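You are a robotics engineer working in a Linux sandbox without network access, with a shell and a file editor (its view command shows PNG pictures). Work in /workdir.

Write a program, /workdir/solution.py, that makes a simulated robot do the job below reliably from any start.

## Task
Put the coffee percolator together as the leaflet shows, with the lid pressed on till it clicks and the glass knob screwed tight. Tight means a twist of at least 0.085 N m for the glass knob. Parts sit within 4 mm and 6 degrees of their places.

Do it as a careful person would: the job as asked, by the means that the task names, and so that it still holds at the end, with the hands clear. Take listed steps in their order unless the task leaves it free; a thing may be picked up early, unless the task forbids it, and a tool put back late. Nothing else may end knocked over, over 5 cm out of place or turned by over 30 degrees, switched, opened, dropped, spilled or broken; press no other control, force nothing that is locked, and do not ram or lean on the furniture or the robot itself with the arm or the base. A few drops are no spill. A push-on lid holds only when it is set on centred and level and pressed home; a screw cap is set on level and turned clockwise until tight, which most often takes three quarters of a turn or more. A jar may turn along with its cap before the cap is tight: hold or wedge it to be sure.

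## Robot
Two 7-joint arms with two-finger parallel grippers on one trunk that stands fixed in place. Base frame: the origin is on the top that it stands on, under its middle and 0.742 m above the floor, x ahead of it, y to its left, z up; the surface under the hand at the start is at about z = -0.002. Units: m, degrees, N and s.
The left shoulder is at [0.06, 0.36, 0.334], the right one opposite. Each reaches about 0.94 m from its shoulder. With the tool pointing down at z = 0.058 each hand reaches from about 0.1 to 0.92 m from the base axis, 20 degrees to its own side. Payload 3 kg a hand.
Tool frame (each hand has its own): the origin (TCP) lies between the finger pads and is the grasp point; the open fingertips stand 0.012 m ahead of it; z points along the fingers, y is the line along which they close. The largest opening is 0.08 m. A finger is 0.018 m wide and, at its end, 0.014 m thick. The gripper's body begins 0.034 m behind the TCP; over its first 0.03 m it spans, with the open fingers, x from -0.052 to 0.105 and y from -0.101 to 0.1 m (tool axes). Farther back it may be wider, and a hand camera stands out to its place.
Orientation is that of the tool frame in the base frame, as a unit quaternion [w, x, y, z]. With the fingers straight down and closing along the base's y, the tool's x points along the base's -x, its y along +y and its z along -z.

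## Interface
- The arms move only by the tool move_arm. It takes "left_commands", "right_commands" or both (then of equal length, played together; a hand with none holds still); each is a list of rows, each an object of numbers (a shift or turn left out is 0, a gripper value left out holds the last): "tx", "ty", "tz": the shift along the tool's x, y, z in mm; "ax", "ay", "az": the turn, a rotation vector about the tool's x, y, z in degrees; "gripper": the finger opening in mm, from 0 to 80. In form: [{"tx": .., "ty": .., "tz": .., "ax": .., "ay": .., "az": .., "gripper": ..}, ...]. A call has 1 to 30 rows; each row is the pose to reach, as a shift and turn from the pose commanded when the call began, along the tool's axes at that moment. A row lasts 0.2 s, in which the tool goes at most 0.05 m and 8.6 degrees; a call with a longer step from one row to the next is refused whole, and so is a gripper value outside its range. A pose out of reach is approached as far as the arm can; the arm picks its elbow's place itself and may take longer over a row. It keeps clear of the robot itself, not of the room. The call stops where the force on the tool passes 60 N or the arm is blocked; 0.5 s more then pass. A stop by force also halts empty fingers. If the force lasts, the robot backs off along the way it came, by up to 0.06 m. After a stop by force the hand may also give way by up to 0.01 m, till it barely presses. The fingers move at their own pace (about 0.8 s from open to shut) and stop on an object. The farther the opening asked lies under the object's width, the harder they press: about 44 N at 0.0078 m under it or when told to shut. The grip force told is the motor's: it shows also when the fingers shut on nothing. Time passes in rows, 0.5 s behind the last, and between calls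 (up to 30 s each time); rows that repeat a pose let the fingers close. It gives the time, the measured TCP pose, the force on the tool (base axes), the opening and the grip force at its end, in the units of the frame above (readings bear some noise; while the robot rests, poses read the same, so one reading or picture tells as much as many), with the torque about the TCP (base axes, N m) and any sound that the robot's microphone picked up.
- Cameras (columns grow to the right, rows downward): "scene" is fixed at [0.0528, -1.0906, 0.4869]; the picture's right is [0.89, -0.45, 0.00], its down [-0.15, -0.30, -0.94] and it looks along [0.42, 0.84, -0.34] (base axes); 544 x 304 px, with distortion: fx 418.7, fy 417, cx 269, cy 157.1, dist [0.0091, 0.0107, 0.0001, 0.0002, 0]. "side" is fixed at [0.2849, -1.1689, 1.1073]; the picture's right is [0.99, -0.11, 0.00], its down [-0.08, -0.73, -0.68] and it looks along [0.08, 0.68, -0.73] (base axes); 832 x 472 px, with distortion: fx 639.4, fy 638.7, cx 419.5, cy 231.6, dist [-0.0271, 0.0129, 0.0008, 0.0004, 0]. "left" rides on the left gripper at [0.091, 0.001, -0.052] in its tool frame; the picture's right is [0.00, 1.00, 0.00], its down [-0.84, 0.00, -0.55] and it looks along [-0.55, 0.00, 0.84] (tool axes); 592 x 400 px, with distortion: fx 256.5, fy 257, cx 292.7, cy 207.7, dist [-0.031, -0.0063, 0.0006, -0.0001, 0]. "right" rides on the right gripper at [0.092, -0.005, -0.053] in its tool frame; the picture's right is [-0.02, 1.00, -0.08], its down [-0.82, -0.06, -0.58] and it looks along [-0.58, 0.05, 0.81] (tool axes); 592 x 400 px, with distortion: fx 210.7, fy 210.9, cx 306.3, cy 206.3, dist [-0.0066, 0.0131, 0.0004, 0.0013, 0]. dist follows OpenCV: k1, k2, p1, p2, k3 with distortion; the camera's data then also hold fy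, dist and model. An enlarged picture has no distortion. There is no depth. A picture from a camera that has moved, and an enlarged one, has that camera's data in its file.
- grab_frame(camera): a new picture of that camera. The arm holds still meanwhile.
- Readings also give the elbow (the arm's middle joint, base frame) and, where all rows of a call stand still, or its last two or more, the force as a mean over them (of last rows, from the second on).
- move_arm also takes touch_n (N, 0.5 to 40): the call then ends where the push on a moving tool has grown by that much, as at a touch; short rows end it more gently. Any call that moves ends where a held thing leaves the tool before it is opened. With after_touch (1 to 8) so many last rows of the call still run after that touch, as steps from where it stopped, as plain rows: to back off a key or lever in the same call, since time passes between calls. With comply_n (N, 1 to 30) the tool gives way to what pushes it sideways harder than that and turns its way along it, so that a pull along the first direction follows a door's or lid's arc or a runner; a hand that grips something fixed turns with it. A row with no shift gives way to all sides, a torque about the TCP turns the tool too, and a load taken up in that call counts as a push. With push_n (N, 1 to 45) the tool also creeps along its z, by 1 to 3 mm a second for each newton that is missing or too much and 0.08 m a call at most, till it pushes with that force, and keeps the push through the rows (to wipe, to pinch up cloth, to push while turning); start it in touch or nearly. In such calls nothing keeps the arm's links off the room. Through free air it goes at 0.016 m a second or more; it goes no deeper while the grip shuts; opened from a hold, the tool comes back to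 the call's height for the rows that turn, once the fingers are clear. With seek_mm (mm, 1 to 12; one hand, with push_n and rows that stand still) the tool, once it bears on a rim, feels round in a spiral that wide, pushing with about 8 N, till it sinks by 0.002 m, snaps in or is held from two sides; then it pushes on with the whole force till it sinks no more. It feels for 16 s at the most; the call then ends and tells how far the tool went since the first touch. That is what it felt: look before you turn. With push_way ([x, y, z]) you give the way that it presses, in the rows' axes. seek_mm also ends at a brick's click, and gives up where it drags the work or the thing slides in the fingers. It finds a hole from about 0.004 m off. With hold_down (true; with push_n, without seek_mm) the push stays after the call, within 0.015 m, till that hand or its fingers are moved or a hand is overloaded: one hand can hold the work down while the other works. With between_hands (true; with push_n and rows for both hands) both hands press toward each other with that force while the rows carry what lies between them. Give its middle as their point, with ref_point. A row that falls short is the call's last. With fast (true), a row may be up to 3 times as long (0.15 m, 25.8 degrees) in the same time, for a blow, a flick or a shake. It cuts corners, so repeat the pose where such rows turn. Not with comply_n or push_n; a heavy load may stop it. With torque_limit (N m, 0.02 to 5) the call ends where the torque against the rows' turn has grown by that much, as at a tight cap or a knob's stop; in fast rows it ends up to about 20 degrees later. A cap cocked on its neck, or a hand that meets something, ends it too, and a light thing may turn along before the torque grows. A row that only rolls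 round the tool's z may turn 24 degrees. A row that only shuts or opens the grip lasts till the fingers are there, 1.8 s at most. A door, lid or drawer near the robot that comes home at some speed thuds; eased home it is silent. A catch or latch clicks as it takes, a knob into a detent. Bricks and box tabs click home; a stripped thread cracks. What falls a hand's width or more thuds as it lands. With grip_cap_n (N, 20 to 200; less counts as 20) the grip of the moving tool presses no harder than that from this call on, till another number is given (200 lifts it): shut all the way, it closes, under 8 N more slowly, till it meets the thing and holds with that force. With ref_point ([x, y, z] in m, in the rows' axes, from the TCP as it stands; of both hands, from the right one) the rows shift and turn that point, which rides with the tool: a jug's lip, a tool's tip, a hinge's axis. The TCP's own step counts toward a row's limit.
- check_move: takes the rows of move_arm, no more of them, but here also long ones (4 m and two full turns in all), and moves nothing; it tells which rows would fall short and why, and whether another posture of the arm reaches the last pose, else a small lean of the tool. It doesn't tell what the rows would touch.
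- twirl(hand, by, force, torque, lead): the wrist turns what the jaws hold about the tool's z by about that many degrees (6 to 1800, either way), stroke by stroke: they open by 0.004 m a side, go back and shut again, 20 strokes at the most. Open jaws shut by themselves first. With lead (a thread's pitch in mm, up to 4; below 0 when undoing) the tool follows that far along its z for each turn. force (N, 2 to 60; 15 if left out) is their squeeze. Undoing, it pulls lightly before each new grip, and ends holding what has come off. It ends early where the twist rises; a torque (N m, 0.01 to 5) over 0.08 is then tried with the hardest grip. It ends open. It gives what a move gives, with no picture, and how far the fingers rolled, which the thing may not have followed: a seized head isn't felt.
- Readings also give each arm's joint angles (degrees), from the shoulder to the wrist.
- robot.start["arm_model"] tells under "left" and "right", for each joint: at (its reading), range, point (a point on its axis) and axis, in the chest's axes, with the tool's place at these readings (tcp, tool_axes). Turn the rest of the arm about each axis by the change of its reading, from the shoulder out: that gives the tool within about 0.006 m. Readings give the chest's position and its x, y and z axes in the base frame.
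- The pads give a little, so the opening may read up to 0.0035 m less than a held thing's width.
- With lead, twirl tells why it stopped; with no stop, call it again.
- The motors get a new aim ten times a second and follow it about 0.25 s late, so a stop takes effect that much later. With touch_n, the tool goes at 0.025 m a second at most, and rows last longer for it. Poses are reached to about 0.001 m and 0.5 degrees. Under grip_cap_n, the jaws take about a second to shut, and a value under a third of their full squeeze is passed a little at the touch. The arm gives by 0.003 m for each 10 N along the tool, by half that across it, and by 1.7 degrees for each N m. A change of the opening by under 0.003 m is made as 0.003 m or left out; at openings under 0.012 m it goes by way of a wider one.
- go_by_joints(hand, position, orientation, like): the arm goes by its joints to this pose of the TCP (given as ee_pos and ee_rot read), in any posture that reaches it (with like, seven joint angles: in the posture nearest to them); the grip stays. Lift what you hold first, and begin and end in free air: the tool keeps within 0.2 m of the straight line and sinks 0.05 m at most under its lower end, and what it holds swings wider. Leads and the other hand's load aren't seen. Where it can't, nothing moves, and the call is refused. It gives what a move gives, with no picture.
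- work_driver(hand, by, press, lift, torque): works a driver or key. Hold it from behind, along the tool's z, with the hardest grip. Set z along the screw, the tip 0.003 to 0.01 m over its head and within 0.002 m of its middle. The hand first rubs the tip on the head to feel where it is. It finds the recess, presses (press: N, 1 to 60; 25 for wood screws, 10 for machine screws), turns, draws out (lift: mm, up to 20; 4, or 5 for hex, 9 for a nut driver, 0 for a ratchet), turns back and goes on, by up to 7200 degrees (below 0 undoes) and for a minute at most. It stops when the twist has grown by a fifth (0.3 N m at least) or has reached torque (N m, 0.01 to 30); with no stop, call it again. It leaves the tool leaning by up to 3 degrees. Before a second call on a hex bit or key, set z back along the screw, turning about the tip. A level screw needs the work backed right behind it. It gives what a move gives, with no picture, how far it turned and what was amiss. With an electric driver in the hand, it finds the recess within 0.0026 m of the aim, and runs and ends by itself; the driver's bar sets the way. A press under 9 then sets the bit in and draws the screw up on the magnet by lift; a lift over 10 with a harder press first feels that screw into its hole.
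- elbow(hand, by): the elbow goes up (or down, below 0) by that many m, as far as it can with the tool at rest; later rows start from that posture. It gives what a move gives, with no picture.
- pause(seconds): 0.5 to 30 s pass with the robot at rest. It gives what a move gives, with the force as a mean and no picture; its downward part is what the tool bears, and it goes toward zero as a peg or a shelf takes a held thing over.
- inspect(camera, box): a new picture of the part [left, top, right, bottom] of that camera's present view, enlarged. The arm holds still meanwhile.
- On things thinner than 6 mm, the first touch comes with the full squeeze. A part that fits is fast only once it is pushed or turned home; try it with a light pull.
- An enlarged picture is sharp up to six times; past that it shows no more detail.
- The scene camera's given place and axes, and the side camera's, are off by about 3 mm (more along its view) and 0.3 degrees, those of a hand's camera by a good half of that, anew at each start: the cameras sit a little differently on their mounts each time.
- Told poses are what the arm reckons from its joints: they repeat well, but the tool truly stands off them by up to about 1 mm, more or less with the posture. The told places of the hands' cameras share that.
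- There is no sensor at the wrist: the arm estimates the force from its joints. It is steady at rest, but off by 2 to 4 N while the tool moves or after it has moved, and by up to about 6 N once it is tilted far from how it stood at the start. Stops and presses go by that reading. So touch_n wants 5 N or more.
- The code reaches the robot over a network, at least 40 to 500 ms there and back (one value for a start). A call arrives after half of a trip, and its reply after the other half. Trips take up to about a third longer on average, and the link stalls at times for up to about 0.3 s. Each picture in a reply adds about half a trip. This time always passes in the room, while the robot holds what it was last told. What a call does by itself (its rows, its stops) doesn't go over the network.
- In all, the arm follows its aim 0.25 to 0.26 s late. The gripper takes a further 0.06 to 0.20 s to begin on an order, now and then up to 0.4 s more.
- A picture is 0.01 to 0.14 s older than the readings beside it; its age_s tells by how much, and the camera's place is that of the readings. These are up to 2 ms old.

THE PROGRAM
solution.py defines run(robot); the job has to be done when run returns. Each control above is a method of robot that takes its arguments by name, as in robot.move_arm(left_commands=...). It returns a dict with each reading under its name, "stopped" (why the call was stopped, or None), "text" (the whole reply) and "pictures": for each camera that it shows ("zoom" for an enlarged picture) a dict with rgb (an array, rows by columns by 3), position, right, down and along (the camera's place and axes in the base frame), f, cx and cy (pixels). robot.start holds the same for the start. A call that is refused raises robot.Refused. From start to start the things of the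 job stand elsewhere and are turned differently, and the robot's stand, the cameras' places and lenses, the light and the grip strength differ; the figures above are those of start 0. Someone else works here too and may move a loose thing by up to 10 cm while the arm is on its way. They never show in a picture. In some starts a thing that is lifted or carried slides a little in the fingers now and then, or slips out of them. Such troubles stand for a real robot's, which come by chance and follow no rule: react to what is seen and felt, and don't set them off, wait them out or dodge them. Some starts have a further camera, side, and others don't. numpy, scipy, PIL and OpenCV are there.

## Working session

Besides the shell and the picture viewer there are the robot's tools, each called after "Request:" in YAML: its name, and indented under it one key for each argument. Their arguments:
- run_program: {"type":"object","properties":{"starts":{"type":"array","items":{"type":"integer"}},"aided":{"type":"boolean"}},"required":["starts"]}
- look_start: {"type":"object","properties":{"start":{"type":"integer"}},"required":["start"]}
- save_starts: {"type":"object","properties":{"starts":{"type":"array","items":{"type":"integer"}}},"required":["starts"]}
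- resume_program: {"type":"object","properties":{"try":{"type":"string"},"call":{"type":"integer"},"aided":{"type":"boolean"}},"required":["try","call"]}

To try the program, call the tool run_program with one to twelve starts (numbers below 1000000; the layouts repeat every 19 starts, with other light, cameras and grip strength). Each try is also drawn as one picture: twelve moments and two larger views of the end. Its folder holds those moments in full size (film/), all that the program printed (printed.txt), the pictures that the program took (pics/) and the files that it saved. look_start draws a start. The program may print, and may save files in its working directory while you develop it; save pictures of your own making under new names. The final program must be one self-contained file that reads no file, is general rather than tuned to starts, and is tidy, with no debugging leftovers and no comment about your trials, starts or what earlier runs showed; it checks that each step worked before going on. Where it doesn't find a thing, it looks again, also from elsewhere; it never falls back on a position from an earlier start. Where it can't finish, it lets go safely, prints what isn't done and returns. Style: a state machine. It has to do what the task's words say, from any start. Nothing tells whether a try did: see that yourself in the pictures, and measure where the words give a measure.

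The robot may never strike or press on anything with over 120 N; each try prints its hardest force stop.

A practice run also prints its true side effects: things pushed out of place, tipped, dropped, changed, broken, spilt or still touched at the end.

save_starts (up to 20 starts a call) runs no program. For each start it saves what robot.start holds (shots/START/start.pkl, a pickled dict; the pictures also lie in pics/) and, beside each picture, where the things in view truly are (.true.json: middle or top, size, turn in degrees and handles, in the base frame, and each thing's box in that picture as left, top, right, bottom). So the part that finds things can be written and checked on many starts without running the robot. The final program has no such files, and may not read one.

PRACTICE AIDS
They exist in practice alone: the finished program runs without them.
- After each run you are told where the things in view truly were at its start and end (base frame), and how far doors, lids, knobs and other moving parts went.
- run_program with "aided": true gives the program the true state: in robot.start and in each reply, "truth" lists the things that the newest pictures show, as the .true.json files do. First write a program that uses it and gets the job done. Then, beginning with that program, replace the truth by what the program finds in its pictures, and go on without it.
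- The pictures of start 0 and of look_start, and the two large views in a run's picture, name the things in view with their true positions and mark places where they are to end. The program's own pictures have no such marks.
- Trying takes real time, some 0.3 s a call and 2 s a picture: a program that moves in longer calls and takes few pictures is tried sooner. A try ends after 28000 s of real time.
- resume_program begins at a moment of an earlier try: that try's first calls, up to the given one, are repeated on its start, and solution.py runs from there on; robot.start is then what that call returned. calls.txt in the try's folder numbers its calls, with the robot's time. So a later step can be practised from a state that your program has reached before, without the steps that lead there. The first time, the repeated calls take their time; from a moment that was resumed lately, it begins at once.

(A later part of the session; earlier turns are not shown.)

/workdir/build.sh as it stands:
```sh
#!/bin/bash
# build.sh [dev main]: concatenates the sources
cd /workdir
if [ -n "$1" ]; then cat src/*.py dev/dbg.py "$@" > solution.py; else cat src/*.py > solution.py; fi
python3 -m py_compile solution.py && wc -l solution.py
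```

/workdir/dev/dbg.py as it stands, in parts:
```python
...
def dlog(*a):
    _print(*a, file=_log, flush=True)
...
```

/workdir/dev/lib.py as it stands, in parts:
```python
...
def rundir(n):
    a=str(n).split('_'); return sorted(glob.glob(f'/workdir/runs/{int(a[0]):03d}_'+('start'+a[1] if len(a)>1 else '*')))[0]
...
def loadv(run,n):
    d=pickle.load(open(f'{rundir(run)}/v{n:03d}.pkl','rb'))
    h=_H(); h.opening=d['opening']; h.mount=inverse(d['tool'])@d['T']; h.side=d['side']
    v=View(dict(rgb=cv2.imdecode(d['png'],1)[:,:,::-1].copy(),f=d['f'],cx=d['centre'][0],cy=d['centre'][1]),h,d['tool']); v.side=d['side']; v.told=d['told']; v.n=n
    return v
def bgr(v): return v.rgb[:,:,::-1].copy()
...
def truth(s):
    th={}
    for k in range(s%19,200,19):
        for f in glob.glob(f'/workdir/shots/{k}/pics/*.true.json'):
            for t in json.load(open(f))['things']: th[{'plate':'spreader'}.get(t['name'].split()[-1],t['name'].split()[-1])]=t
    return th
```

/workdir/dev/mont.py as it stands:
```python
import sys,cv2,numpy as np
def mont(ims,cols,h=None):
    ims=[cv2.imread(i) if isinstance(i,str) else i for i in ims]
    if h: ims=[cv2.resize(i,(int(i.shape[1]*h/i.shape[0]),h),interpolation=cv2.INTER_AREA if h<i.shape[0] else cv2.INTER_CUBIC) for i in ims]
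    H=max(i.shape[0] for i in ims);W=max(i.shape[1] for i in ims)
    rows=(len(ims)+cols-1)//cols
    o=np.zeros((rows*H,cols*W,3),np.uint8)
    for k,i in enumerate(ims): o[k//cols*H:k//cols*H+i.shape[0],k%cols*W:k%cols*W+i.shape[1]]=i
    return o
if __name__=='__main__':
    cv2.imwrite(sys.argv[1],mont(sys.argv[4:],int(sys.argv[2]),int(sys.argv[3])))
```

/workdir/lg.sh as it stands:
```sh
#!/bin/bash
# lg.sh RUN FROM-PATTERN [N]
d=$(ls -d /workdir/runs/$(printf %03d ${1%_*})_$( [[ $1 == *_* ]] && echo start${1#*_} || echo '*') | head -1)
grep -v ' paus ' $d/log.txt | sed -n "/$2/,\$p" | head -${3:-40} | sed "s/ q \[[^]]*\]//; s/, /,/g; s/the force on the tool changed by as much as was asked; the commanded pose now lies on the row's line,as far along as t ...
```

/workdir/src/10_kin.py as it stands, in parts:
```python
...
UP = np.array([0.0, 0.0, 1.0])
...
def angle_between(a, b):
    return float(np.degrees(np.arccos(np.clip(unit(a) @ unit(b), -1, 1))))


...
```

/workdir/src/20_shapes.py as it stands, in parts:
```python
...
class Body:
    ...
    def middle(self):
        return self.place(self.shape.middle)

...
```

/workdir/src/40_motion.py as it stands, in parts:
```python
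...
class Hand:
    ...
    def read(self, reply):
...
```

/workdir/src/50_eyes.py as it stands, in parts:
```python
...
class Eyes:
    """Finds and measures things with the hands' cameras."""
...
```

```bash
    def direct(self, name):
        """The best pick with which the part can go straight to its seat, or None."""
        chosen, shift = None, self.lift(name)
        for grasp in self.grasps(name):
            if chosen and chosen.cost < grasp.cost + 2.5:
                break
            for hand in self.hands:
                picks = list(self.picks(hand, name, grasp, shift))
                placings = list(self.placings(hand, name, picks[0].grasp)) if picks else []
                chosen = cheapest([chosen] + [pick._replace(cost=pick.cost + cost + effort(pick.joints, joints))
                                              for pick in picks for cost, joints in placings])
        return chosen

    def by_the_table(self, name):
        """The best pick with which the part can be stood on a free spot, or None."""
        shift, near = self.lift(name), self.room.things[name].middle()
        picks = [pick for grasp in self.grasps(name) for hand in self.hands for pick in self.picks(hand, name, grasp, shift)]
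        return next((pick for pick in sorted(picks, key=lambda pick: pick.cost)[:20]
                     if any(self.set_downs(pick.hand, name, pick.grasp, near))), None)

    def making_room(self, name):
        """A pick of the loose part, or of the pot, that is in this part's way, or None."""
        room, middle = self.room, self.room.things[name].middle()
        for other in PARTS:
            if other in room.things and other not in (name, *room.seated) and room.things[other].distance([middle])[0] < 0.1:
                with room.supposing(other, None):
                    freed = self.direct(name) or self.by_the_table(name)
                pick = freed and self.by_the_table(other)
                if pick:
                    return pick
        for far, angle in grid((0.025, 0.045, 0.08), (0, -45, 45)):
            shift = far * turn('z', angle) @ unit(level(room.pot.middle() - middle))
            corners = room.pot.moved(shift).corners()
            if min(room.distance(corners, ('pot', *room.seated)).min(), MOUNTS.distance(corners).min()) > 0.005:
                with room.supposing('pot', room.pot.moved(shift)):
                    freed = self.direct(name) or self.by_the_table(name)
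                if freed:
                    return cheapest(pick for hand in self.hands for pick in self.picks(hand, 'pot', self.grasps('pot')[0], shift))
        return None


E
cat > src/70_job.py <<'E'
# ---------------------------------------------------------------- the job

TRIES = 8                              # troubles with one part before the job is given up
TIGHT = 0.125                          # N m; the twist asked for, with a margin for the reading's noise
NUDGES = np.vstack([np.zeros(3), circle(1.2, 0, 4)[:, :3], circle(2.4, 0, 6)[:, :3]])


class Job:
    """The state machine. Each state is a method that returns the next one, or raises a Trouble."""

    def __init__(self, robot):
        self.room = Room()
        self.hands = [Hand(robot, side, self.room) for side in ('left', 'right')]
        self.hands[0].other, self.hands[1].other = self.hands[::-1]
        self.eyes = Eyes(self.room, self.hands)
        self.planner = Planner(self.room, self.hands)
        self.troubles = Counter()
        self.gauged = False
        self.fastened = set()          # the lid once it has clicked, the knob once it is tight
        self.ruled_out = []            # places at which the part that is due turned out not to be
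        self.hand = self.hands[0]      # the hand at work
        self.pick = None               # what it takes, and how
        self.taken = None              # that thing as it lay
        self.goal = None               # that thing where it is to go

    @property
    def due(self):
        """The part whose turn it is."""
        return next((name for name in PARTS if name not in self.room.seated), None)

    def run(self):
        state = self.begin
        while state:
            try:
                state = state()
            except Trouble as trouble:
                print('%s: %s' % (self.due, trouble))
                state = self.retry(self.recover)

    def retry(self, state):
        self.troubles[self.due] += 1
        return state if self.troubles[self.due] <= TRIES else self.finish

    # -- looking around

    def begin(self):
        for hand in self.hands:
            hand.move(shifted(hand.T, UP * max(0.38 - hand.T[2, 3], 0)))
        return self.survey

    def survey(self):
        """Looks over the whole table for the pot and the loose things."""
        room = self.room
        for hand in self.hands:
            hand.set_fingers(0.08)
        views = self.eyes.survey()
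        loose = [name for name in ('lid', 'basket', 'spreader', 'stem', 'knob', 'block', 'handle', 'spring')
                 if name not in room.seated]
        room.things = {name: body for name, body in room.things.items() if name not in loose}
        room.unseen_height = 0.16
        score, pot = room.search('pot', views, room.standing('pot'))
        if score < 0.3:
            raise Trouble('the pot is not to be seen')
        room.put('pot', pot)
        if self.gauged:
            self.eyes.revisit_pot()
        else:
            self.eyes.gauge()
        self.gauged = True
        for name in loose:
            stances = room.standing(name) + room.lying(name) * bool(self.troubles)
            score, body = room.search(name, views, stances, avoid=self.ruled_out * (name == self.due))
            if score > 0.3:
                room.put(name, body)
        room.unseen_height = 0.0
        return self.examine if self.troubles[self.due] else self.approach

    def examine(self):
        """Looks closely at the pot and at the place where the part that is due was last seen."""
        room, name = self.room, self.due
        try:
            self.eyes.revisit_pot()
        except Trouble as trouble:
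            print(trouble)
            return self.retry(self.survey)
        spot = room.things.get(name, room.pot).middle()
        body = self.eyes.locate(name, spot)
        if not body:
            print('%s: it is not to be seen there' % name)
            self.ruled_out = self.ruled_out[-1:] + [spot]
            return self.retry(self.survey)
        room.put(name, body)
        done = room.sits(name, body) and (name in self.fastened or name not in ('lid', 'knob'))
        return self.accept if done else self.approach

    def recover(self):
        """Gets the hand free and clear after a trouble."""
        hand = self.hand
        if not self.gauged:
            return self.survey
        if hand.held:
            self.raise_held()
            return self.set_down
        if self.taken:
            self.room.put(self.pick.name, self.taken.moved(level(hand.T[:3, 3] - self.taken.middle())))
            self.taken = None
        hand.release()
        self.withdraw()
        hand.set_fingers(0.08)
        return self.examine

    # -- taking a thing

    def approach(self):
        name, planner = self.due, self.planner
        if name not in self.room.things:
            print('%s: it is not to be seen' % name)
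            return self.retry(self.survey)
        self.pick = planner.direct(name) or planner.by_the_table(name) or planner.making_room(name)
        if not self.pick:
            raise Trouble('there is no way to take it')
        self.hand = self.pick.hand
        self.hand.other.rest()
        self.hand.set_fingers(wide_opening(self.pick.grasp.width))
        self.hand.travel(self.pick.joints)
        self.hand.settle()
        return self.shift_pot if self.pick.name == 'pot' else self.take

    def take(self):
        """Looks at the part from over it and again from between the open fingers, and grips it."""
        hand, room, name, grasp = self.hand, self.room, self.pick.name, self.pick.grasp
        body, others = room.things[name], room.others(name)
        play = (2, 2, 1, 0, 0, 3, body.shape.slack)
        views = [hand.picture_of(body, 14)]
        score, body = match(views[0], body, 0.012, 0.6 * MM, others)
        agreeing, body = fit(views, body, play, others=others)
        if score < 0.2 or agreeing < 0.5:
            raise Trouble('the %s is not where it was' % name)
        hand.move(backed_off(body.T @ grasp.T, 0.035), 0.08)
        hand.feel_to(backed_off(body.T @ grasp.T, 2 * MM))
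        views.append(hand.picture_of(body, 14))
        agreeing, body = fit(views, body, play, others=others)
        if agreeing < 0.55:
            raise Trouble('the %s is not between the fingers' % name)
        room.put(name, body)
        hand.feel_to(body.T @ grasp.T)
        hand.set_fingers(0, grip_cap_n=30)
        if abs(hand.opening + 1 * MM - grasp.width) > 3 * MM:
            raise Trouble('the fingers did not close on the %s' % name)
        held = body.carried(inverse(hand.T))
        hand.held, hand.grip = held.moved((0, -apply(held.T, grasp.T[:3, 3])[1], 0)), hand.opening
        self.taken = room.things.pop(name)
        if name == self.due and name in ('lid', 'knob') and room.sits(name, body, (THREAD - 2) * (name == 'knob')):
            return self.press if name == 'lid' else self.screw
        hand.move(shifted(hand.aim, self.pick.shift), 0.08)
        return self.carry

    def carry(self):
        hand, name = self.hand, self.pick.name
        placings = self.planner.placings(hand, name, self.pick.grasp) if name == self.due else []
        placing = cheapest((cost + effort(hand.joints, joints), joints) for cost, joints in placings)
        if not placing:
            return self.retry(self.set_down)
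        hand.travel(placing[1])
        hand.settle()
        return self.insert

    def set_down(self):
        """Stands the held part on a free spot, or else lays it back where it was."""
        hand, name = self.hand, self.pick.name
        _, joints, self.goal = self.planner.set_down(hand, name, self.pick.grasp) or (0, self.pick.joints, self.taken)
        hand.travel(joints)
        hand.settle()
        try:
            self.eyes.see_held(hand)
        except Trouble as trouble:
            print('%s: %s' % (name, trouble))
        end = self.tool_for(self.goal)
        hand.move(shifted(end, 0.025 * UP), 0.08)
        hand.lower(shifted(end, -4 * MM * UP), [end[2, 3]])
        self.let_go()
        return self.examine

    def shift_pot(self):
        """Draws the pot a little way off the part that lies too near it."""
        hand = self.hand
        self.eyes.see_pot(hand)
        T = self.room.pot.T @ self.pick.grasp.T
        hand.move(backed_off(T, 0.035), 0.08)
        hand.feel_to(T)
        hand.set_fingers(0, grip_cap_n=30)
        hand.move(shifted(T, self.pick.shift), 0.025, touch_n=20)
        hand.release()
        self.room.put('pot', self.room.pot.moved(self.pick.shift))
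        self.withdraw()
        return self.retry(self.examine)

    # -- putting a part on

    def insert(self):
        """Lowers the part onto its guide; where it is held up, tries again a little to the side."""
        hand, name, part = self.hand, self.due, PARTS[self.due]
        self.eyes.see_held(hand)
        self.goal = self.eyes.see_seat(hand, name)
        end = self.planner.release_height(name, self.pick.grasp) + THREAD * (name == 'knob')
        hand.move(self.tool_at(part.clear + 10), 0.1)
        hand.move(self.tool_at(part.clear - 6), 0.08)
        hand.heard = ''
        for nudge in NUDGES:
            snags = [self.tool_at(height)[2, 3] for height in (part.entry, end)]
            hand.lower(shifted(self.tool_at(end - 3), nudge), snags[:1 + (part.entry - end > 6)])
            if self.height() < end + min(4, 0.65 * (part.entry - end)):
                return {'lid': self.press, 'knob': self.screw}.get(name, self.verify)
            hand.move(shifted(hand.aim, 6 * MM * UP), 0.04)
            self.eyes.see_held(hand)
        raise Trouble('it does not go in')

    def press(self):
        """Presses on the lid, harder each time, until it clicks."""
        hand = self.hand
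        for force in (20, 33, 45, 45):
            if not self.clicked():
                hand.push(force, [0] * 10)
        if not self.clicked():
            hand.follow(shifted(hand.aim, -3 * MM * UP), [0.3, 0.6, 1, 1], touch_n=12)
        if not self.clicked():
            self.let_go()
            raise Trouble('it did not click')
        self.fastened.add('lid')
        return self.verify

    def screw(self):
        """Turns the knob stroke by stroke, pressing down so that the pot stays put.

        The twist is read as the torque that goes when the fingers open.
        """
        hand, force, rolled = self.hand, 12, 0.0
        if angle_between(hand.T[:3, 2], -UP) > 3:
            self.let_go()
            return self.retry(self.examine)
        self.room.put('knob', hand.held.carried(hand.T))
        self.taken = None
        while rolled < 1100 and force <= 24:
            hand.release()
            back = hand.roll_room(-1)
            hand.follow(spun(hand.aim, -back), np.linspace(0, 1, 2 + back // 20)[1:])
            hand.set_fingers(0, grip_cap_n=200)
            stroke, before = hand.roll_room(1), hand.joints[6]
            if stroke < 30 or abs(hand.opening - hand.grip) > 3 * MM:
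                raise Trouble('the hand cannot turn it')
            hand.push(force, [0] * 4)
            stopped = hand.push(force, np.arange(5, stroke - 14, 5), torque_limit=0.15)
            if stopped:
                hand.push(force, [0, 0, 0, 3, 6, 9, 12])
            rolled += abs(hand.joints[6] - before)
            twist = hand.torque[2]
            hand.set_fingers(hand.opening + 4 * MM)
            twist -= hand.torque[2]
            print('screw', bool(stopped), round(rolled), round(twist, 2), force, round(hand.T[2, 3] / MM, 1))
            if twist > TIGHT:
                self.fastened.add('knob')
                return self.verify
            force += 2 * bool(stopped)
        raise Trouble('it does not get tight')

    def verify(self):
        self.let_go()
        if not self.eyes.see_seated(self.hand, self.due):
            raise Trouble('it does not seem to sit in its place')
        return self.accept

    def accept(self):
        self.room.seated.append(self.due)
        self.room.put('pot', self.room.pot)
        self.ruled_out = []
        for hand in self.hands:
            hand.shunned = []
        return self.approach if self.due else self.finish

    def finish(self):
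        """Puts down whatever is still held, takes the hands away and tells how far the job got."""
        for step in [self.raise_held, self.set_down] * bool(self.hand.held) + [self.hand.rest, self.hand.other.rest]:
            try:
                step()
            except Trouble as trouble:
                print(trouble)
        left = [name for name in PARTS if name not in self.room.seated]
        print('Not done: %s not put on.' % ', '.join(left) if left else 'The percolator is put together.')

    # -- steps that the states share

    def tool_for(self, body):
        """The tool pose that brings the held part to a pose; a round part keeps its present spin."""
        T = body.T
        if self.pick.name in ROUND and T[2, 2] > 0.99:
            now = (self.hand.aim @ self.hand.held.T)[:3, :3]
            T = pose(swing(now[:, 2], UP) @ now, T[:3, 3])
        return T @ inverse(self.hand.held.T)

    def tool_at(self, height):
        """The tool pose that holds the part over its seat, with its foot so many mm high in the pot."""
        return self.tool_for(self.goal.moved(UP * (height - PARTS[self.due].seat) * MM * self.room.size))

    def height(self):
        return self.room.pot.local((self.hand.T @ self.hand.held.T)[:3, 3])[2] / MM

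    def clicked(self):
        return 'snap' in self.hand.heard or 'click' in self.hand.heard

    def raise_held(self):
        name, hand = self.pick.name, self.hand
        with self.room.supposing(name, hand.held.carried(hand.T)):
            shift = self.planner.lift(name)
        hand.move(shifted(hand.aim, shift), 0.05)

    def withdraw(self):
        """Draws the open hand back along its fingers, as far as there is room."""
        self.hand.follow(backed_off(self.hand.aim, HOVER), [0.15, 0.4, 0.7, 1])

    def let_go(self):
        if self.hand.held:
            self.room.put(self.pick.name, self.hand.held.carried(self.hand.T))
        self.taken = None
        self.hand.release()
        self.withdraw()


def run(robot):
    Job(robot).run()
E
python3 - <<'E'
def sub(f,a,b,n=1):
    s=open(f).read(); assert a in s,(f,a); open(f,'w').write(s.replace(a,b,n))
f='/workdir/dev/m_job.py'
s=open(f).read()
s=s.replace("next(n for n, s in SHAPES.items() if s is b.shape)","_sname(b)").replace("next(n for n, s in SHAPES.items() if s is x.shape)","_sname(x)").replace("Body(SHAPES[x[1]], x[2], x[3])","Body(_SH[x[1]], x[2], x[3])").replace("job.name","job.due")
s="_SH = dict(SHAPES, closed=CLOSED_POT)\ndef _sname(b): return next(n for n, s in _SH.items() if s is b.shape)\n"+s
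s=s.replace("    if isinstance(x, Counter)","    if isinstance(x, Pick): return ('P', [_enc(v) for v in x])\n    if isinstance(x, Counter)").replace("    if k == 'D'","    if k == 'P': return Pick(*[_dec(v, job) for v in x[1]])\n    if k == 'D'")
s=s.replace("'s %.4f' % b.size if who == 'measure_pot' else ''","'s %.3f' % b.size")
s=s.replace("def _enc(x):","""_search = Room.search
def _search2(self, name, views, stances, *a, **k):
    t = _time.process_time(); sc, b = _search(self, name, views, stances, *a, **k)
    dlog('   search', name, 'v%d..%d' % (views[0].n, views[-1].n), len(stances), 'score %.2f' % sc, b and ((b.middle() * 1000).round(), 'tilt %.0f yaw %.0f' % (angle_between(b.T[:3, 2], UP), bearing(b.T[:3, 0] + b.T[:3, 2]))), 'cpu %.0f' % (_time.process_time() - t))
    return sc, b
Room.search = _search2
_height = Job.height
def _height2(self):
    h = _height(self); dlog('   height', self.due, '%.1f' % h); return h
Job.height = _height2
def _enc(x):""")
open(f,'w').write(s)
f='/workdir/dev/pl.py'
sub(f,"room.resting(n,0,t['yaw'],c+R[:,0]*{'pot':0.0155,'handle':0.0157}.get(n,0)*s)","room.resting(n,t['yaw']).moved(level(c+R[:,0]*{'pot':0.0155,'handle':0.0157}.get(n,0)*s))")
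s=open(f).read(); i=s.index("if __name__")
open(f,'w').write(s[:i]+'''def tag(k): return '%s%s%.1f p%.0f'%(k.name[:3]+' ',k.hand.side[0],k.cost,np.degrees(np.arcsin(-k.grasp.T[2,0])))+(' x%.0f'%(k.grasp.T[0,3]*1000) if k.name=='handle' else '') if k else 'NONE'
def plan(P,n):
    k=P.direct(n)
    if k: return tag(k)
    k=P.by_the_table(n)
    if k: return 'TABLE '+tag(k)
    k=P.making_room(n)
    return n+' ROOM '+tag(k)+(' %.3f'%norm(k.shift) if k else '')
if __name__=='__main__':
  for st in map(int,sys.argv[1:]):
    room,P=world(st); out=[]; t0=time.process_time()
    for n in PARTS:
        if n in room.things: out.append(plan(P,n))
        room.seated.append(n); room.put('pot',room.pot)
    print(st,'|'.join(out),'t%.0f'%(time.process_time()-t0),flush=True)
''')
E
cd dev; (python3 pl.py 6 10 12 13 16 0 1 2 3 > /tmp/a.txt 2>&1 &  python3 pl.py 4 5 7 8 9 11 14 15 17 18 > /tmp/b.txt 2>&1; wait); cat /tmp/a.txt /tmp/b.txt
```

```text
6 ste l2.4 p-0|spr l4.0 p-15|bas l2.7 p-0|spr l1.7 p-0|lid l1.6 p-0|kno l4.3 p15|TABLE han r5.7 p-75 x-21 t5
10 ste l2.1 p-0|spr r3.0 p-0|bas r5.0 p15|spr l1.0 p-0|lid l1.8 p-0|kno r3.5 p-0|TABLE han l4.1 p-22 x-16 t7
12 ste r2.5 p-0|spr r3.0 p-0|bas r2.3 p-0|spr r5.1 p15|lid r1.1 p-0|kno l2.9 p-0|han l7.8 p-30 x0 t5
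13 ste r4.5 p-0|spr l2.4 p-0|bas r3.0 p-0|spr l1.1 p-0|lid l1.4 p-0|kno l1.8 p-0|TABLE han l4.0 p22 x-15 t5
16 ste r2.3 p-0|spring ROOM pot l0.4 p-0 0.025|bas r3.3 p-0|spr l0.8 p-0|lid l1.3 p-0|kno l1.7 p-0|han r4.8 p-30 x-21 t25
0 ste l1.9 p-0|spr l2.0 p-0|bas r4.3 p-0|spr r2.3 p-0|lid l1.0 p-0|kno l2.0 p-0|han r4.0 p15 x-20 t4
1 ste l9.8 p30|spr l5.1 p-15|bas r5.3 p-0|spr l4.5 p-15|lid l4.9 p-22|kno r1.9 p-0|han r5.9 p-0 x0 t8
2 ste l2.2 p-0|spr l3.3 p-0|bas l3.4 p-0|spr l1.3 p-0|lid r4.6 p15|kno r1.9 p-0|han l6.0 p-30 x-22 t7
3 ste l5.5 p-15|spr l2.2 p-0|bas r5.4 p15|spr l1.6 p-0|lid l1.7 p-0|kno l3.0 p-0|han l4.3 p15 x-22 t7
4 ste l2.9 p-0|spr l2.7 p-0|bas r6.6 p15|spr r2.2 p-0|lid l4.6 p15|han l3.7 p15 x-20 t7
5 ste l2.0 p-0|spr l2.8 p-0|bas r2.4 p-0|spr l1.2 p-0|lid r2.0 p-0|kno l1.6 p-0|han l4.2 p22 x-22 t4
7 ste l2.4 p-0|spr r5.1 p-15|bas l2.7 p-0|spr l1.7 p-0|lid l1.0 p-0|kno l2.3 p-0|han r6.4 p15 x-21 t6
8 ste l2.7 p-0|spr l3.5 p-0|bas l4.3 p-0|spr l1.0 p-0|lid l1.7 p-0|kno l5.3 p15|han l5.1 p15 x-21 t6
9 ste r1.9 p-0|spr r2.3 p-0|bas r4.5 p-15|spr l1.8 p-0|lid l1.3 p-0|han l5.4 p-0 x0 t5
11 ste r7.0 p22|spr l2.7 p-0|bas l2.8 p-0|spr l1.3 p-0|lid l1.0 p-0|kno l2.9 p-0|han r6.9 p-45 x-22 t7
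14 ste l1.6 p-0|spr r2.4 p-0|bas l2.5 p-0|spr l1.0 p-0|lid r0.8 p-0|kno r1.6 p-0|han r7.8 p45 x-22 t4
15 ste l2.3 p-0|spr l2.4 p-0|bas l2.5 p-0|spr r1.9 p-0|lid r1.9 p-0|kno l1.9 p-0|han l6.3 p15 x-21 t6
17 ste r1.9 p-0|spr l2.4 p-0|bas r2.2 p-0|spr l1.2 p-0|lid r0.9 p-0|kno r1.5 p-0|han r6.4 p22 x-21 t7
18 ste l1.9 p-0|spr l2.2 p-0|bas l3.8 p-0|spr l1.4 p-0|lid r1.7 p-0|kno l2.0 p-0|han l4.1 p22 x-21 t4
```

```bash
cd /workdir && python3 - <<'E'
f='/workdir/dev/m_job.py'
s=open(f).read()
s=s.replace("def _enc(x):","""def _true(robot, name):
    t = next((t for k, t in robot.truth.items() if k.split()[-1] == {'spreader': 'plate'}.get(name, name)), None)
    return t and (t['centre'], t['yaw'], t['tilt'])
_locate = Eyes.locate
def _locate2(self, name, spot):
    b = _locate(self, name, spot); dlog('   locate', name, b and ((b.middle() * 1000).round(), round(angle_between(b.T[:3, 2], UP))), 'true', _true(self.hands[0].robot, name)); return b
Eyes.locate = _locate2
_seated = Eyes.see_seated
def _seated2(self, hand, name):
    b = _seated(self, hand, name); dlog('   seated', name, b, 'true', _true(hand.robot, name)); return b
Eyes.see_seated = _seated2
def _enc(x):""")
open(f,'w').write(s)
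E
./build.sh dev/m_job.py
```

```text
1999 solution.py
```

Request:
run_program:
  starts: [3,5]
  aided: true

```text
start 3: the program crashed; ended at 388 s after 323 calls; force stops 0; side effects: none; picture: runs/023_start3/film.png
truly, at the start (base frame, m): percolator pot middle [0.279, -0.068, 0.067], turned -102.0 degrees; pump stem middle [0.35, 0.415, 0.07], turned 77.0 degrees; brass spring middle [0.474, 0.103, 0.007], turned 152.0 degrees; coffee basket middle [0.201, 0.26, 0.024], turned 87.0 degrees; spreader plate middle [0.346, 0.118, 0.005], turned 64.0 degrees; pot handle middle [0.503, -0.096, 0.048], turned -2.0 degrees; pot lid middle [0.433, -0.263, 0.014], turned -116.0 degrees; glass knob middle [0.303, -0.207, 0.015], turned 77.0 degrees; leaflet middle [0.667, -0.196, 0.121], turned -91.0 degrees; handle block middle [0.325, -0.331, 0.015], turned -132.0 degrees
truly, at the end (base frame, m): percolator pot middle [0.279, -0.068, 0.067], turned -102.0 degrees; pump stem middle [0.275, -0.083, 0.074], turned 95.0 degrees; brass spring middle [0.276, -0.083, 0.074], turned 123.0 degrees; coffee basket middle [0.276, -0.083, 0.109], turned 168.0 degrees; spreader plate middle [0.276, -0.083, 0.133], turned 42.0 degrees; pot handle middle [0.503, -0.096, 0.048], turned -2.0 degrees; pot lid middle [0.276, -0.084, 0.147], turned -98.0 degrees; glass knob middle [0.303, -0.207, 0.015], turned 77.0 degrees
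lid: the pot is not where it was
the pot is not where it was
lid: the pot is not where it was
the pot is not where it was
lid: the pot is not where it was
the pot is not where it was
lid: the pot is not where it was
the pot is not where it was
lid: the pot is not where it was
Not done: lid, knob, handle not put on.
Traceback (most recent call last):
  File "solution.py", line 1999, in run
    dlog('seated', len(job.seated), 'cpu %.0f' % _time.process_time())
                       ^^^^^^^^^^
AttributeError: 'Job' object has no attribute 'seated'

start 5: the program crashed; ended at 318 s after 247 calls; force stops 0; side effects: perc basket is still touched; picture: runs/023_start5/film.png
truly, at the start (base frame, m): percolator pot middle [0.361, -0.023, 0.059], turned -75.0 degrees; pump stem middle [0.438, 0.156, 0.062], turned 177.0 degrees; brass spring middle [0.22, -0.096, -0.001], turned -19.0 degrees; coffee basket middle [0.447, -0.212, 0.016], turned 36.0 degrees; spreader plate middle [0.475, 0.248, -0.002], turned 85.0 degrees; pot handle middle [0.221, -0.204, 0.04], turned 71.0 degrees; pot lid middle [0.234, 0.201, 0.007], turned 95.0 degrees; glass knob middle [0.472, 0.039, 0.007], turned 93.0 degrees; leaflet middle [0.696, -0.31, 0.117], turned -85.0 degrees; handle block middle [0.423, -0.471, 0.007], turned 135.0 degrees
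truly, at the end (base frame, m): percolator pot middle [0.346, -0.005, 0.059], turned -79.0 degrees; pump stem middle [0.35, -0.021, 0.066], turned 149.0 degrees; brass spring middle [0.35, -0.022, 0.066], turned -25.0 degrees; coffee basket middle [0.325, -0.546, 0.593], turned -28.0 degrees; spreader plate middle [0.475, 0.248, -0.002], turned 85.0 degrees; pot handle middle [0.221, -0.204, 0.04], turned 71.0 degrees; pot lid middle [0.234, 0.201, 0.007], turned 95.0 degrees; glass knob middle [0.472, 0.039, 0.007], turned 93.0 degrees
basket: the basket is not between the fingers
the pot is not where it was
basket: the pot is not where it was
the pot is not where it was
basket: the pot is not where it was
the pot is not where it was
basket: the pot is not where it was
the pot is not where it was
basket: the pot is not where it was
Not done: basket, spreader, lid, knob, handle not put on.
Traceback (most recent call last):
  File "solution.py", line 1999, in run
    dlog('seated', len(job.seated), 'cpu %.0f' % _time.process_time())
                       ^^^^^^^^^^
AttributeError: 'Job' object has no attribute 'seated'
```

```bash
cd /workdir && sed -i 's/len(job.seated)/len(job.room.seated)/' dev/m_job.py; cat > lf.sh <<'E'
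#!/bin/bash
# lf.sh RUN FROM-PATTERN [N]: the log without plain moves
d=$(ls -d /workdir/runs/$(printf %03d ${1%_*})_$( [[ $1 == *_* ]] && echo start${1#*_} || echo '*') | head -1)
sed -n "/$2/,\$p" $d/log.txt | grep -E '^ |^>>|heard|REFUSED' | head -${3:-40} | sed "s/ q \[[^]]*\]//; s/, /,/g; s/the force on the tool changed by as much as was asked; the commanded pose now lies on the row's line,as far along as the tool got/TOUCH/; s/  */ /g; s/\[ /[/g; s/ \]/]/g; s/array//; s/tilt 0.0 //; s/^ fit//" | cut -c1-${W:-150}
E
chmod +x lf.sh; ./lf.sh 23_3 "== take stem" 47; echo; ./lf.sh 23_5 "== take basket" 14; W=150 ./lg.sh 23_5 "== take basket" 22 | grep -v fit
```

```text
 take stem v21 ag 1.00 at [349.9 414.9 -2.8] d [-0.4 -0.3 -0.6] yaw -1.4 s 1.000
 take stem v22 ag 0.98 at [350. 414.9 -2.6] d [0.2 0. 0.2] yaw -1.4 s 0.999
 see_held stem v23 ag 0.98 at [371.8 -57.8 179.7] d [-0.2 -0. -0.] tilt 0.2 yaw 18.4 s 1.000
 see_pot pot v24 ag 0.96 at [275.8 -83.9 -3.3] d [0.1 -0.3 -0.2] yaw -101.6 s 1.002
 height stem 4.5
 see_pot pot v25 ag 0.99 at [276.3 -83.9 -3.5] d [0.1 0.3 -0.2] yaw -101.7 s 1.002
 see_seated stem v26 ag 0.92 at [276. -83.4 1.2] d [-0.3 0.4 0.7] tilt 0.1 yaw -101.7 s 1.002
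 seated stem True true ([0.276,-0.084,0.074],95.0,0)
 take spring v27 ag 0.97 at [474.1 103.2 -2.5] d [-0.3 0.3 -0.3] yaw 1.1 s 0.960
 take spring v28 ag 0.94 at [474.4 103.1 -2.] d [0.3 -0.1 0.5] yaw 1.1 s 0.960
 see_held spring v29 ag 1.00 at [370.9 -49.6 186.6] d [0.2 0. -0.4] tilt 0.3 yaw -21.6 s 0.976
 see_pot pot v30 ag 0.94 at [276.1 -83.9 -3.2] d [0.3 0.6 0.3] yaw -101.8 s 1.002
 see_seat stem v31 ag 1.00 at [275.3 -83.7 0.9] d [-0.7 0.2 0.1] tilt 0.1 yaw -101.8 s 1.002
 height spring 110.8
 see_pot pot v32 ag 0.99 at [276.7 -83.8 -3.6] d [-0. -0.1 -0.4] yaw -101.7 s 1.002
 see_seated spring v33 ag 1.00 at [275.5 -83.4 64.5] d [-1.3 0.4 0.4] tilt 0.5 yaw -101.7 s 0.964
 seated spring True true ([0.275,-0.083,0.074],123.0,0)
 take basket v34 ag 0.89 at [201. 260.9 -3.7] d [-0.3 0.4 -0.1] yaw 2.0 s 1.001
 take basket v35 ag 0.84 at [201.2 260.6 -3.2] d [0.2 -0.3 0.5] yaw 2.0 s 0.997
 see_held basket v36 ag 0.80 at [347. -153.8 187.1] d [0.1 -0.1 0.] tilt 0.1 yaw 78.5 s 0.997
 see_pot pot v37 ag 0.96 at [275.9 -82.8 -3.1] d [0.6 -0.3 0.5] yaw -101.8 s 1.002
 see_seat stem v38 ag 1.00 at [275.3 -82.5 1.] d [-0.7 0.3 0.1] yaw -101.8 s 1.002
 height basket 84.9
 see_pot pot v39 ag 0.99 at [276.7 -83.3 -3.4] d [-0.1 -0.1 -0.3] yaw -101.8 s 1.002
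 see_seated basket v40 ag 0.95 at [276. -82.2 82.1] d [-0.7 1.1 -0.3] tilt 0.2 yaw -101.7 s 0.999
 seated basket True true ([0.275,-0.083,0.109],164.0,0)
 take spreader v41 ag 0.89 at [345.6 118.7 -2.5] d [0.6 -1. -1.2] yaw 3.7 s 0.995
 take spreader v42 ag 0.92 at [345.8 118.4 -3.] d [0.2 -0.3 -0.5] yaw 3.7 s 1.000
 see_held spreader v43 ag 0.97 at [370.7 -49.2 187.] d [0. -0.2 0.1] tilt 0.1 yaw -21.6 s 0.998
 see_pot pot v44 ag 0.99 at [275.9 -83.9 -3.] d [0.2 0.2 0.4] yaw -101.8 s 1.002
 see_seat basket v45 ag 0.94 at [276.5 -81.2 82.6] d [0.7 2.7 -0.1] tilt 0.7 yaw -101.8 s 1.002
 height spreader 131.5
 see_pot pot v46 ag 1.00 at [276.3 -83.9 -3.6] d [-0. -0.2 -0.6] yaw -101.6 s 1.002
 see_seated spreader v47 ag 0.94 at [276.2 -82.7 124.6] d [-0.1 1.2 -1.6] tilt 0.1 yaw -101.6 s 1.000
 seated spreader True true ([0.276,-0.083,0.133],41.0,0)
 take lid v48 ag 0.99 at [433.2 -263.4 -2.9] d [0.2 -0.6 -0.6] yaw 1.2 s 0.999
 take lid v49 ag 0.95 at [433.2 -263.4 -2.8] d [-0. 0.1 0.1] yaw 1.2 s 0.999
 see_held lid v50 ag 0.94 at [375.8 -83.7 187.] d [0.1 0. 0.] yaw 18.4 s 0.998
 see_pot pot v51 ag 0.98 at [275.8 -83.8 -3.4] d [0. 0. 0.2] yaw -101.6 s 1.002
 height lid 134.6
163 move l t 226.4 [0.2761,-0.0844,0.1619] F [-1.0,1.8,19.0] Mz -0.04 op 0.0355 29.5 {'push_n': 20,'push_way': [-0.0007294309015564973,-0.001395225477
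 see_pot pot v52 ag 0.30 at [275. -86.9 -3.3] d [0.2 -0.2 0.1] yaw -101.4 s 1.002
>> lid: the pot is not where it was
 see_pot pot v53 ag 0.27 at [276.8 -81.9 -3.5] d [-0.2 0.1 -0.1] yaw -101.7 s 1.002
>> the pot is not where it was
 search pot v54..69 8 score 0.38 (([276.,-87., 69.]),'tilt 0 yaw 89') cpu 2
 see_pot pot v70 ag 0.23 at [280.5 -88.2 -1.2] d [-1.1 -0.2 0.] yaw -97.9 s 1.002

 take basket v34 ag 0.51 at [447.5 -212.4 -9.8] d [-0.1 0.2 0.3] yaw 2.7 s 0.978
 take basket v35 ag 0.48 at [448. -211.3 -11.8] d [0.5 1.1 -2.] yaw 2.7 s 0.988
>> basket: the basket is not between the fingers
 see_pot pot v36 ag 0.12 at [356.7 -28.3 -10.8] d [-0.2 -2.3 0.1] yaw 31.7 s 0.977
>> the pot is not where it was
 search pot v37..52 8 score 0.57 (([348.,-23., 56.]),'tilt 0 yaw -138') cpu 3
 see_pot pot v53 ag 0.21 at [348.4 -20.5 -12.5] d [0.1 0.4 0.] yaw -174.3 s 0.977
>> basket: the pot is not where it was
 see_pot pot v54 ag 0.21 at [348.4 -20.4 -12.6] d [0.1 0.4 -0.] yaw -147.5 s 0.977
>> the pot is not where it was
 search pot v55..70 8 score 0.53 (([347.,-18., 59.]),'tilt 0 yaw 133') cpu 3
 see_pot pot v71 ag 0.22 at [348.9 -20.6 -9.] d [0.2 -0.2 -0.] yaw -175.2 s 0.977
>> basket: the pot is not where it was
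 see_pot pot v72 ag 0.22 at [348.9 -20.6 -9.] d [0.2 -0.1 0.] yaw -172.2 s 0.977
== take basket call 94
96 move r t 134.4 [0.4471,-0.2126,0.068] F [0.2,0.2,1.6] Mz 0.2 op 0.0359 0.1 
97 move r t 136.4 [0.4477,-0.2127,0.0354] F [-0.6,0.0,2.4] Mz 0.1 op 0.0359 0.0 {'touch_n': 9} 
>> basket: the basket is not between the fingers
== recover basket call 98
99 move r t 137.5 [0.4477,-0.2128,0.0355] F [-0.4,0.0,2.2] Mz 0.12 op 0.0469 0.0 
100 move r t 138.9 [0.4474,-0.2123,0.0949] F [-0.8,-0.7,-1.1] Mz -0.08 op 0.0469 0.1 
101 move r t 144.5 [0.4475,-0.2122,0.0954] F [-0.7,-0.6,-0.7] Mz -0.09 op 0.0513 0.0 
== examine basket call 101
102 go_b r t 146.2 [0.3315,-0.0079,0.3201] F [-0.9,-2.7,-1.6] Mz 0.22 op 0.051 0.0 dq0.3 
>> the pot is not where it was
== survey basket call 104
105 move l t 149.9 [0.3253,0.5462,0.612] F [-0.2,0.8,0.3] Mz 0.14 op 0.0796 0.0 
106 move r t 150.7 [0.3322,-0.0081,0.3195] F [-1.2,-2.6,-1.5] Mz 0.28 op 0.0515 0.0 
107 go_b r t 153.6 [0.3255,-0.546,0.612] F [-0.1,0.0,0.7] Mz -0.01 op 0.0515 0.0 dq1.7 
108 go_b l t 156.0 [0.3949,0.4961,0.5137] F [-0.9,1.5,0.3] Mz 0.22 op 0.0796 0.2 dq0.4 
114 go_b l t 160.2 [0.4247,0.1656,0.5142] F [-1.8,1.3,1.1] Mz 0.12 op 0.0796 0.1 dq6.5 
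120 go_b l t 164.2 [0.3249,0.5458,0.6124] F [-1.4,0.9,0.2] Mz 0.27 op 0.0796 0.0 dq1.8 
121 go_b r t 165.9 [0.3977,-0.4967,0.5103] F [0.9,0.6,1.1] Mz 0.06 op 0.0515 0.1 dq0.7 
```

```bash
cd /workdir/dev && cat > f.py <<'E'
from lib import *
ims=[]
for a in sys.argv[3:]:
    if '_' in a: run=a; continue
    d=rundir(run); n=int(a)
    ims.append(cv2.imread(f'{d}/f{n:03d}.jpg') if n>0 and glob.glob(f'{d}/f{n:03d}.jpg') else bgr(loadv(run,abs(n))))
cv2.imwrite('/workdir/pics/a.png',mont(ims,int(sys.argv[1]),int(sys.argv[2])))
E
python3 f.py 3 340 23_5 34 35 23_3 35 36 45 40; cd ..; W=150 ./lg.sh 23_3 "== insert spreader" 12 | grep -v fit
```

```text
== insert spreader call 131
135 move l t 188.4 [0.2772,-0.0809,0.1881] F [2.0,-0.3,0.0] Mz -0.02 op 0.023 27.1 
136 move l t 189.4 [0.2769,-0.0812,0.1728] F [-0.5,0.2,-0.8] Mz 0.05 op 0.023 27.0 
137 move l t 192.6 [0.2766,-0.0815,0.1453] F [-1.6,-2.0,2.2] Mz -0.09 op 0.023 26.7 {'touch_n': 6} ["stopped in row 10 (left hand): TOUCH"]
138 move l t 194.0 [0.2768,-0.0817,0.1451] F [-0.3,-2.7,1.4] Mz -0.11 op 0.0228 26.6 {'touch_n': 6} ["stopped in row 4 (left hand): TOUCH"]
 height spreader 131.5
== verify spreader call 138
139 move l t 195.1 [0.2768,-0.0817,0.1451] F [-0.4,-2.6,1.7] Mz -0.11 op 0.0347 0.1 
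140 move l t 196.5 [0.2769,-0.0807,0.2058] F [-0.1,-0.2,0.1] Mz -0.17 op 0.0347 0.1 
```

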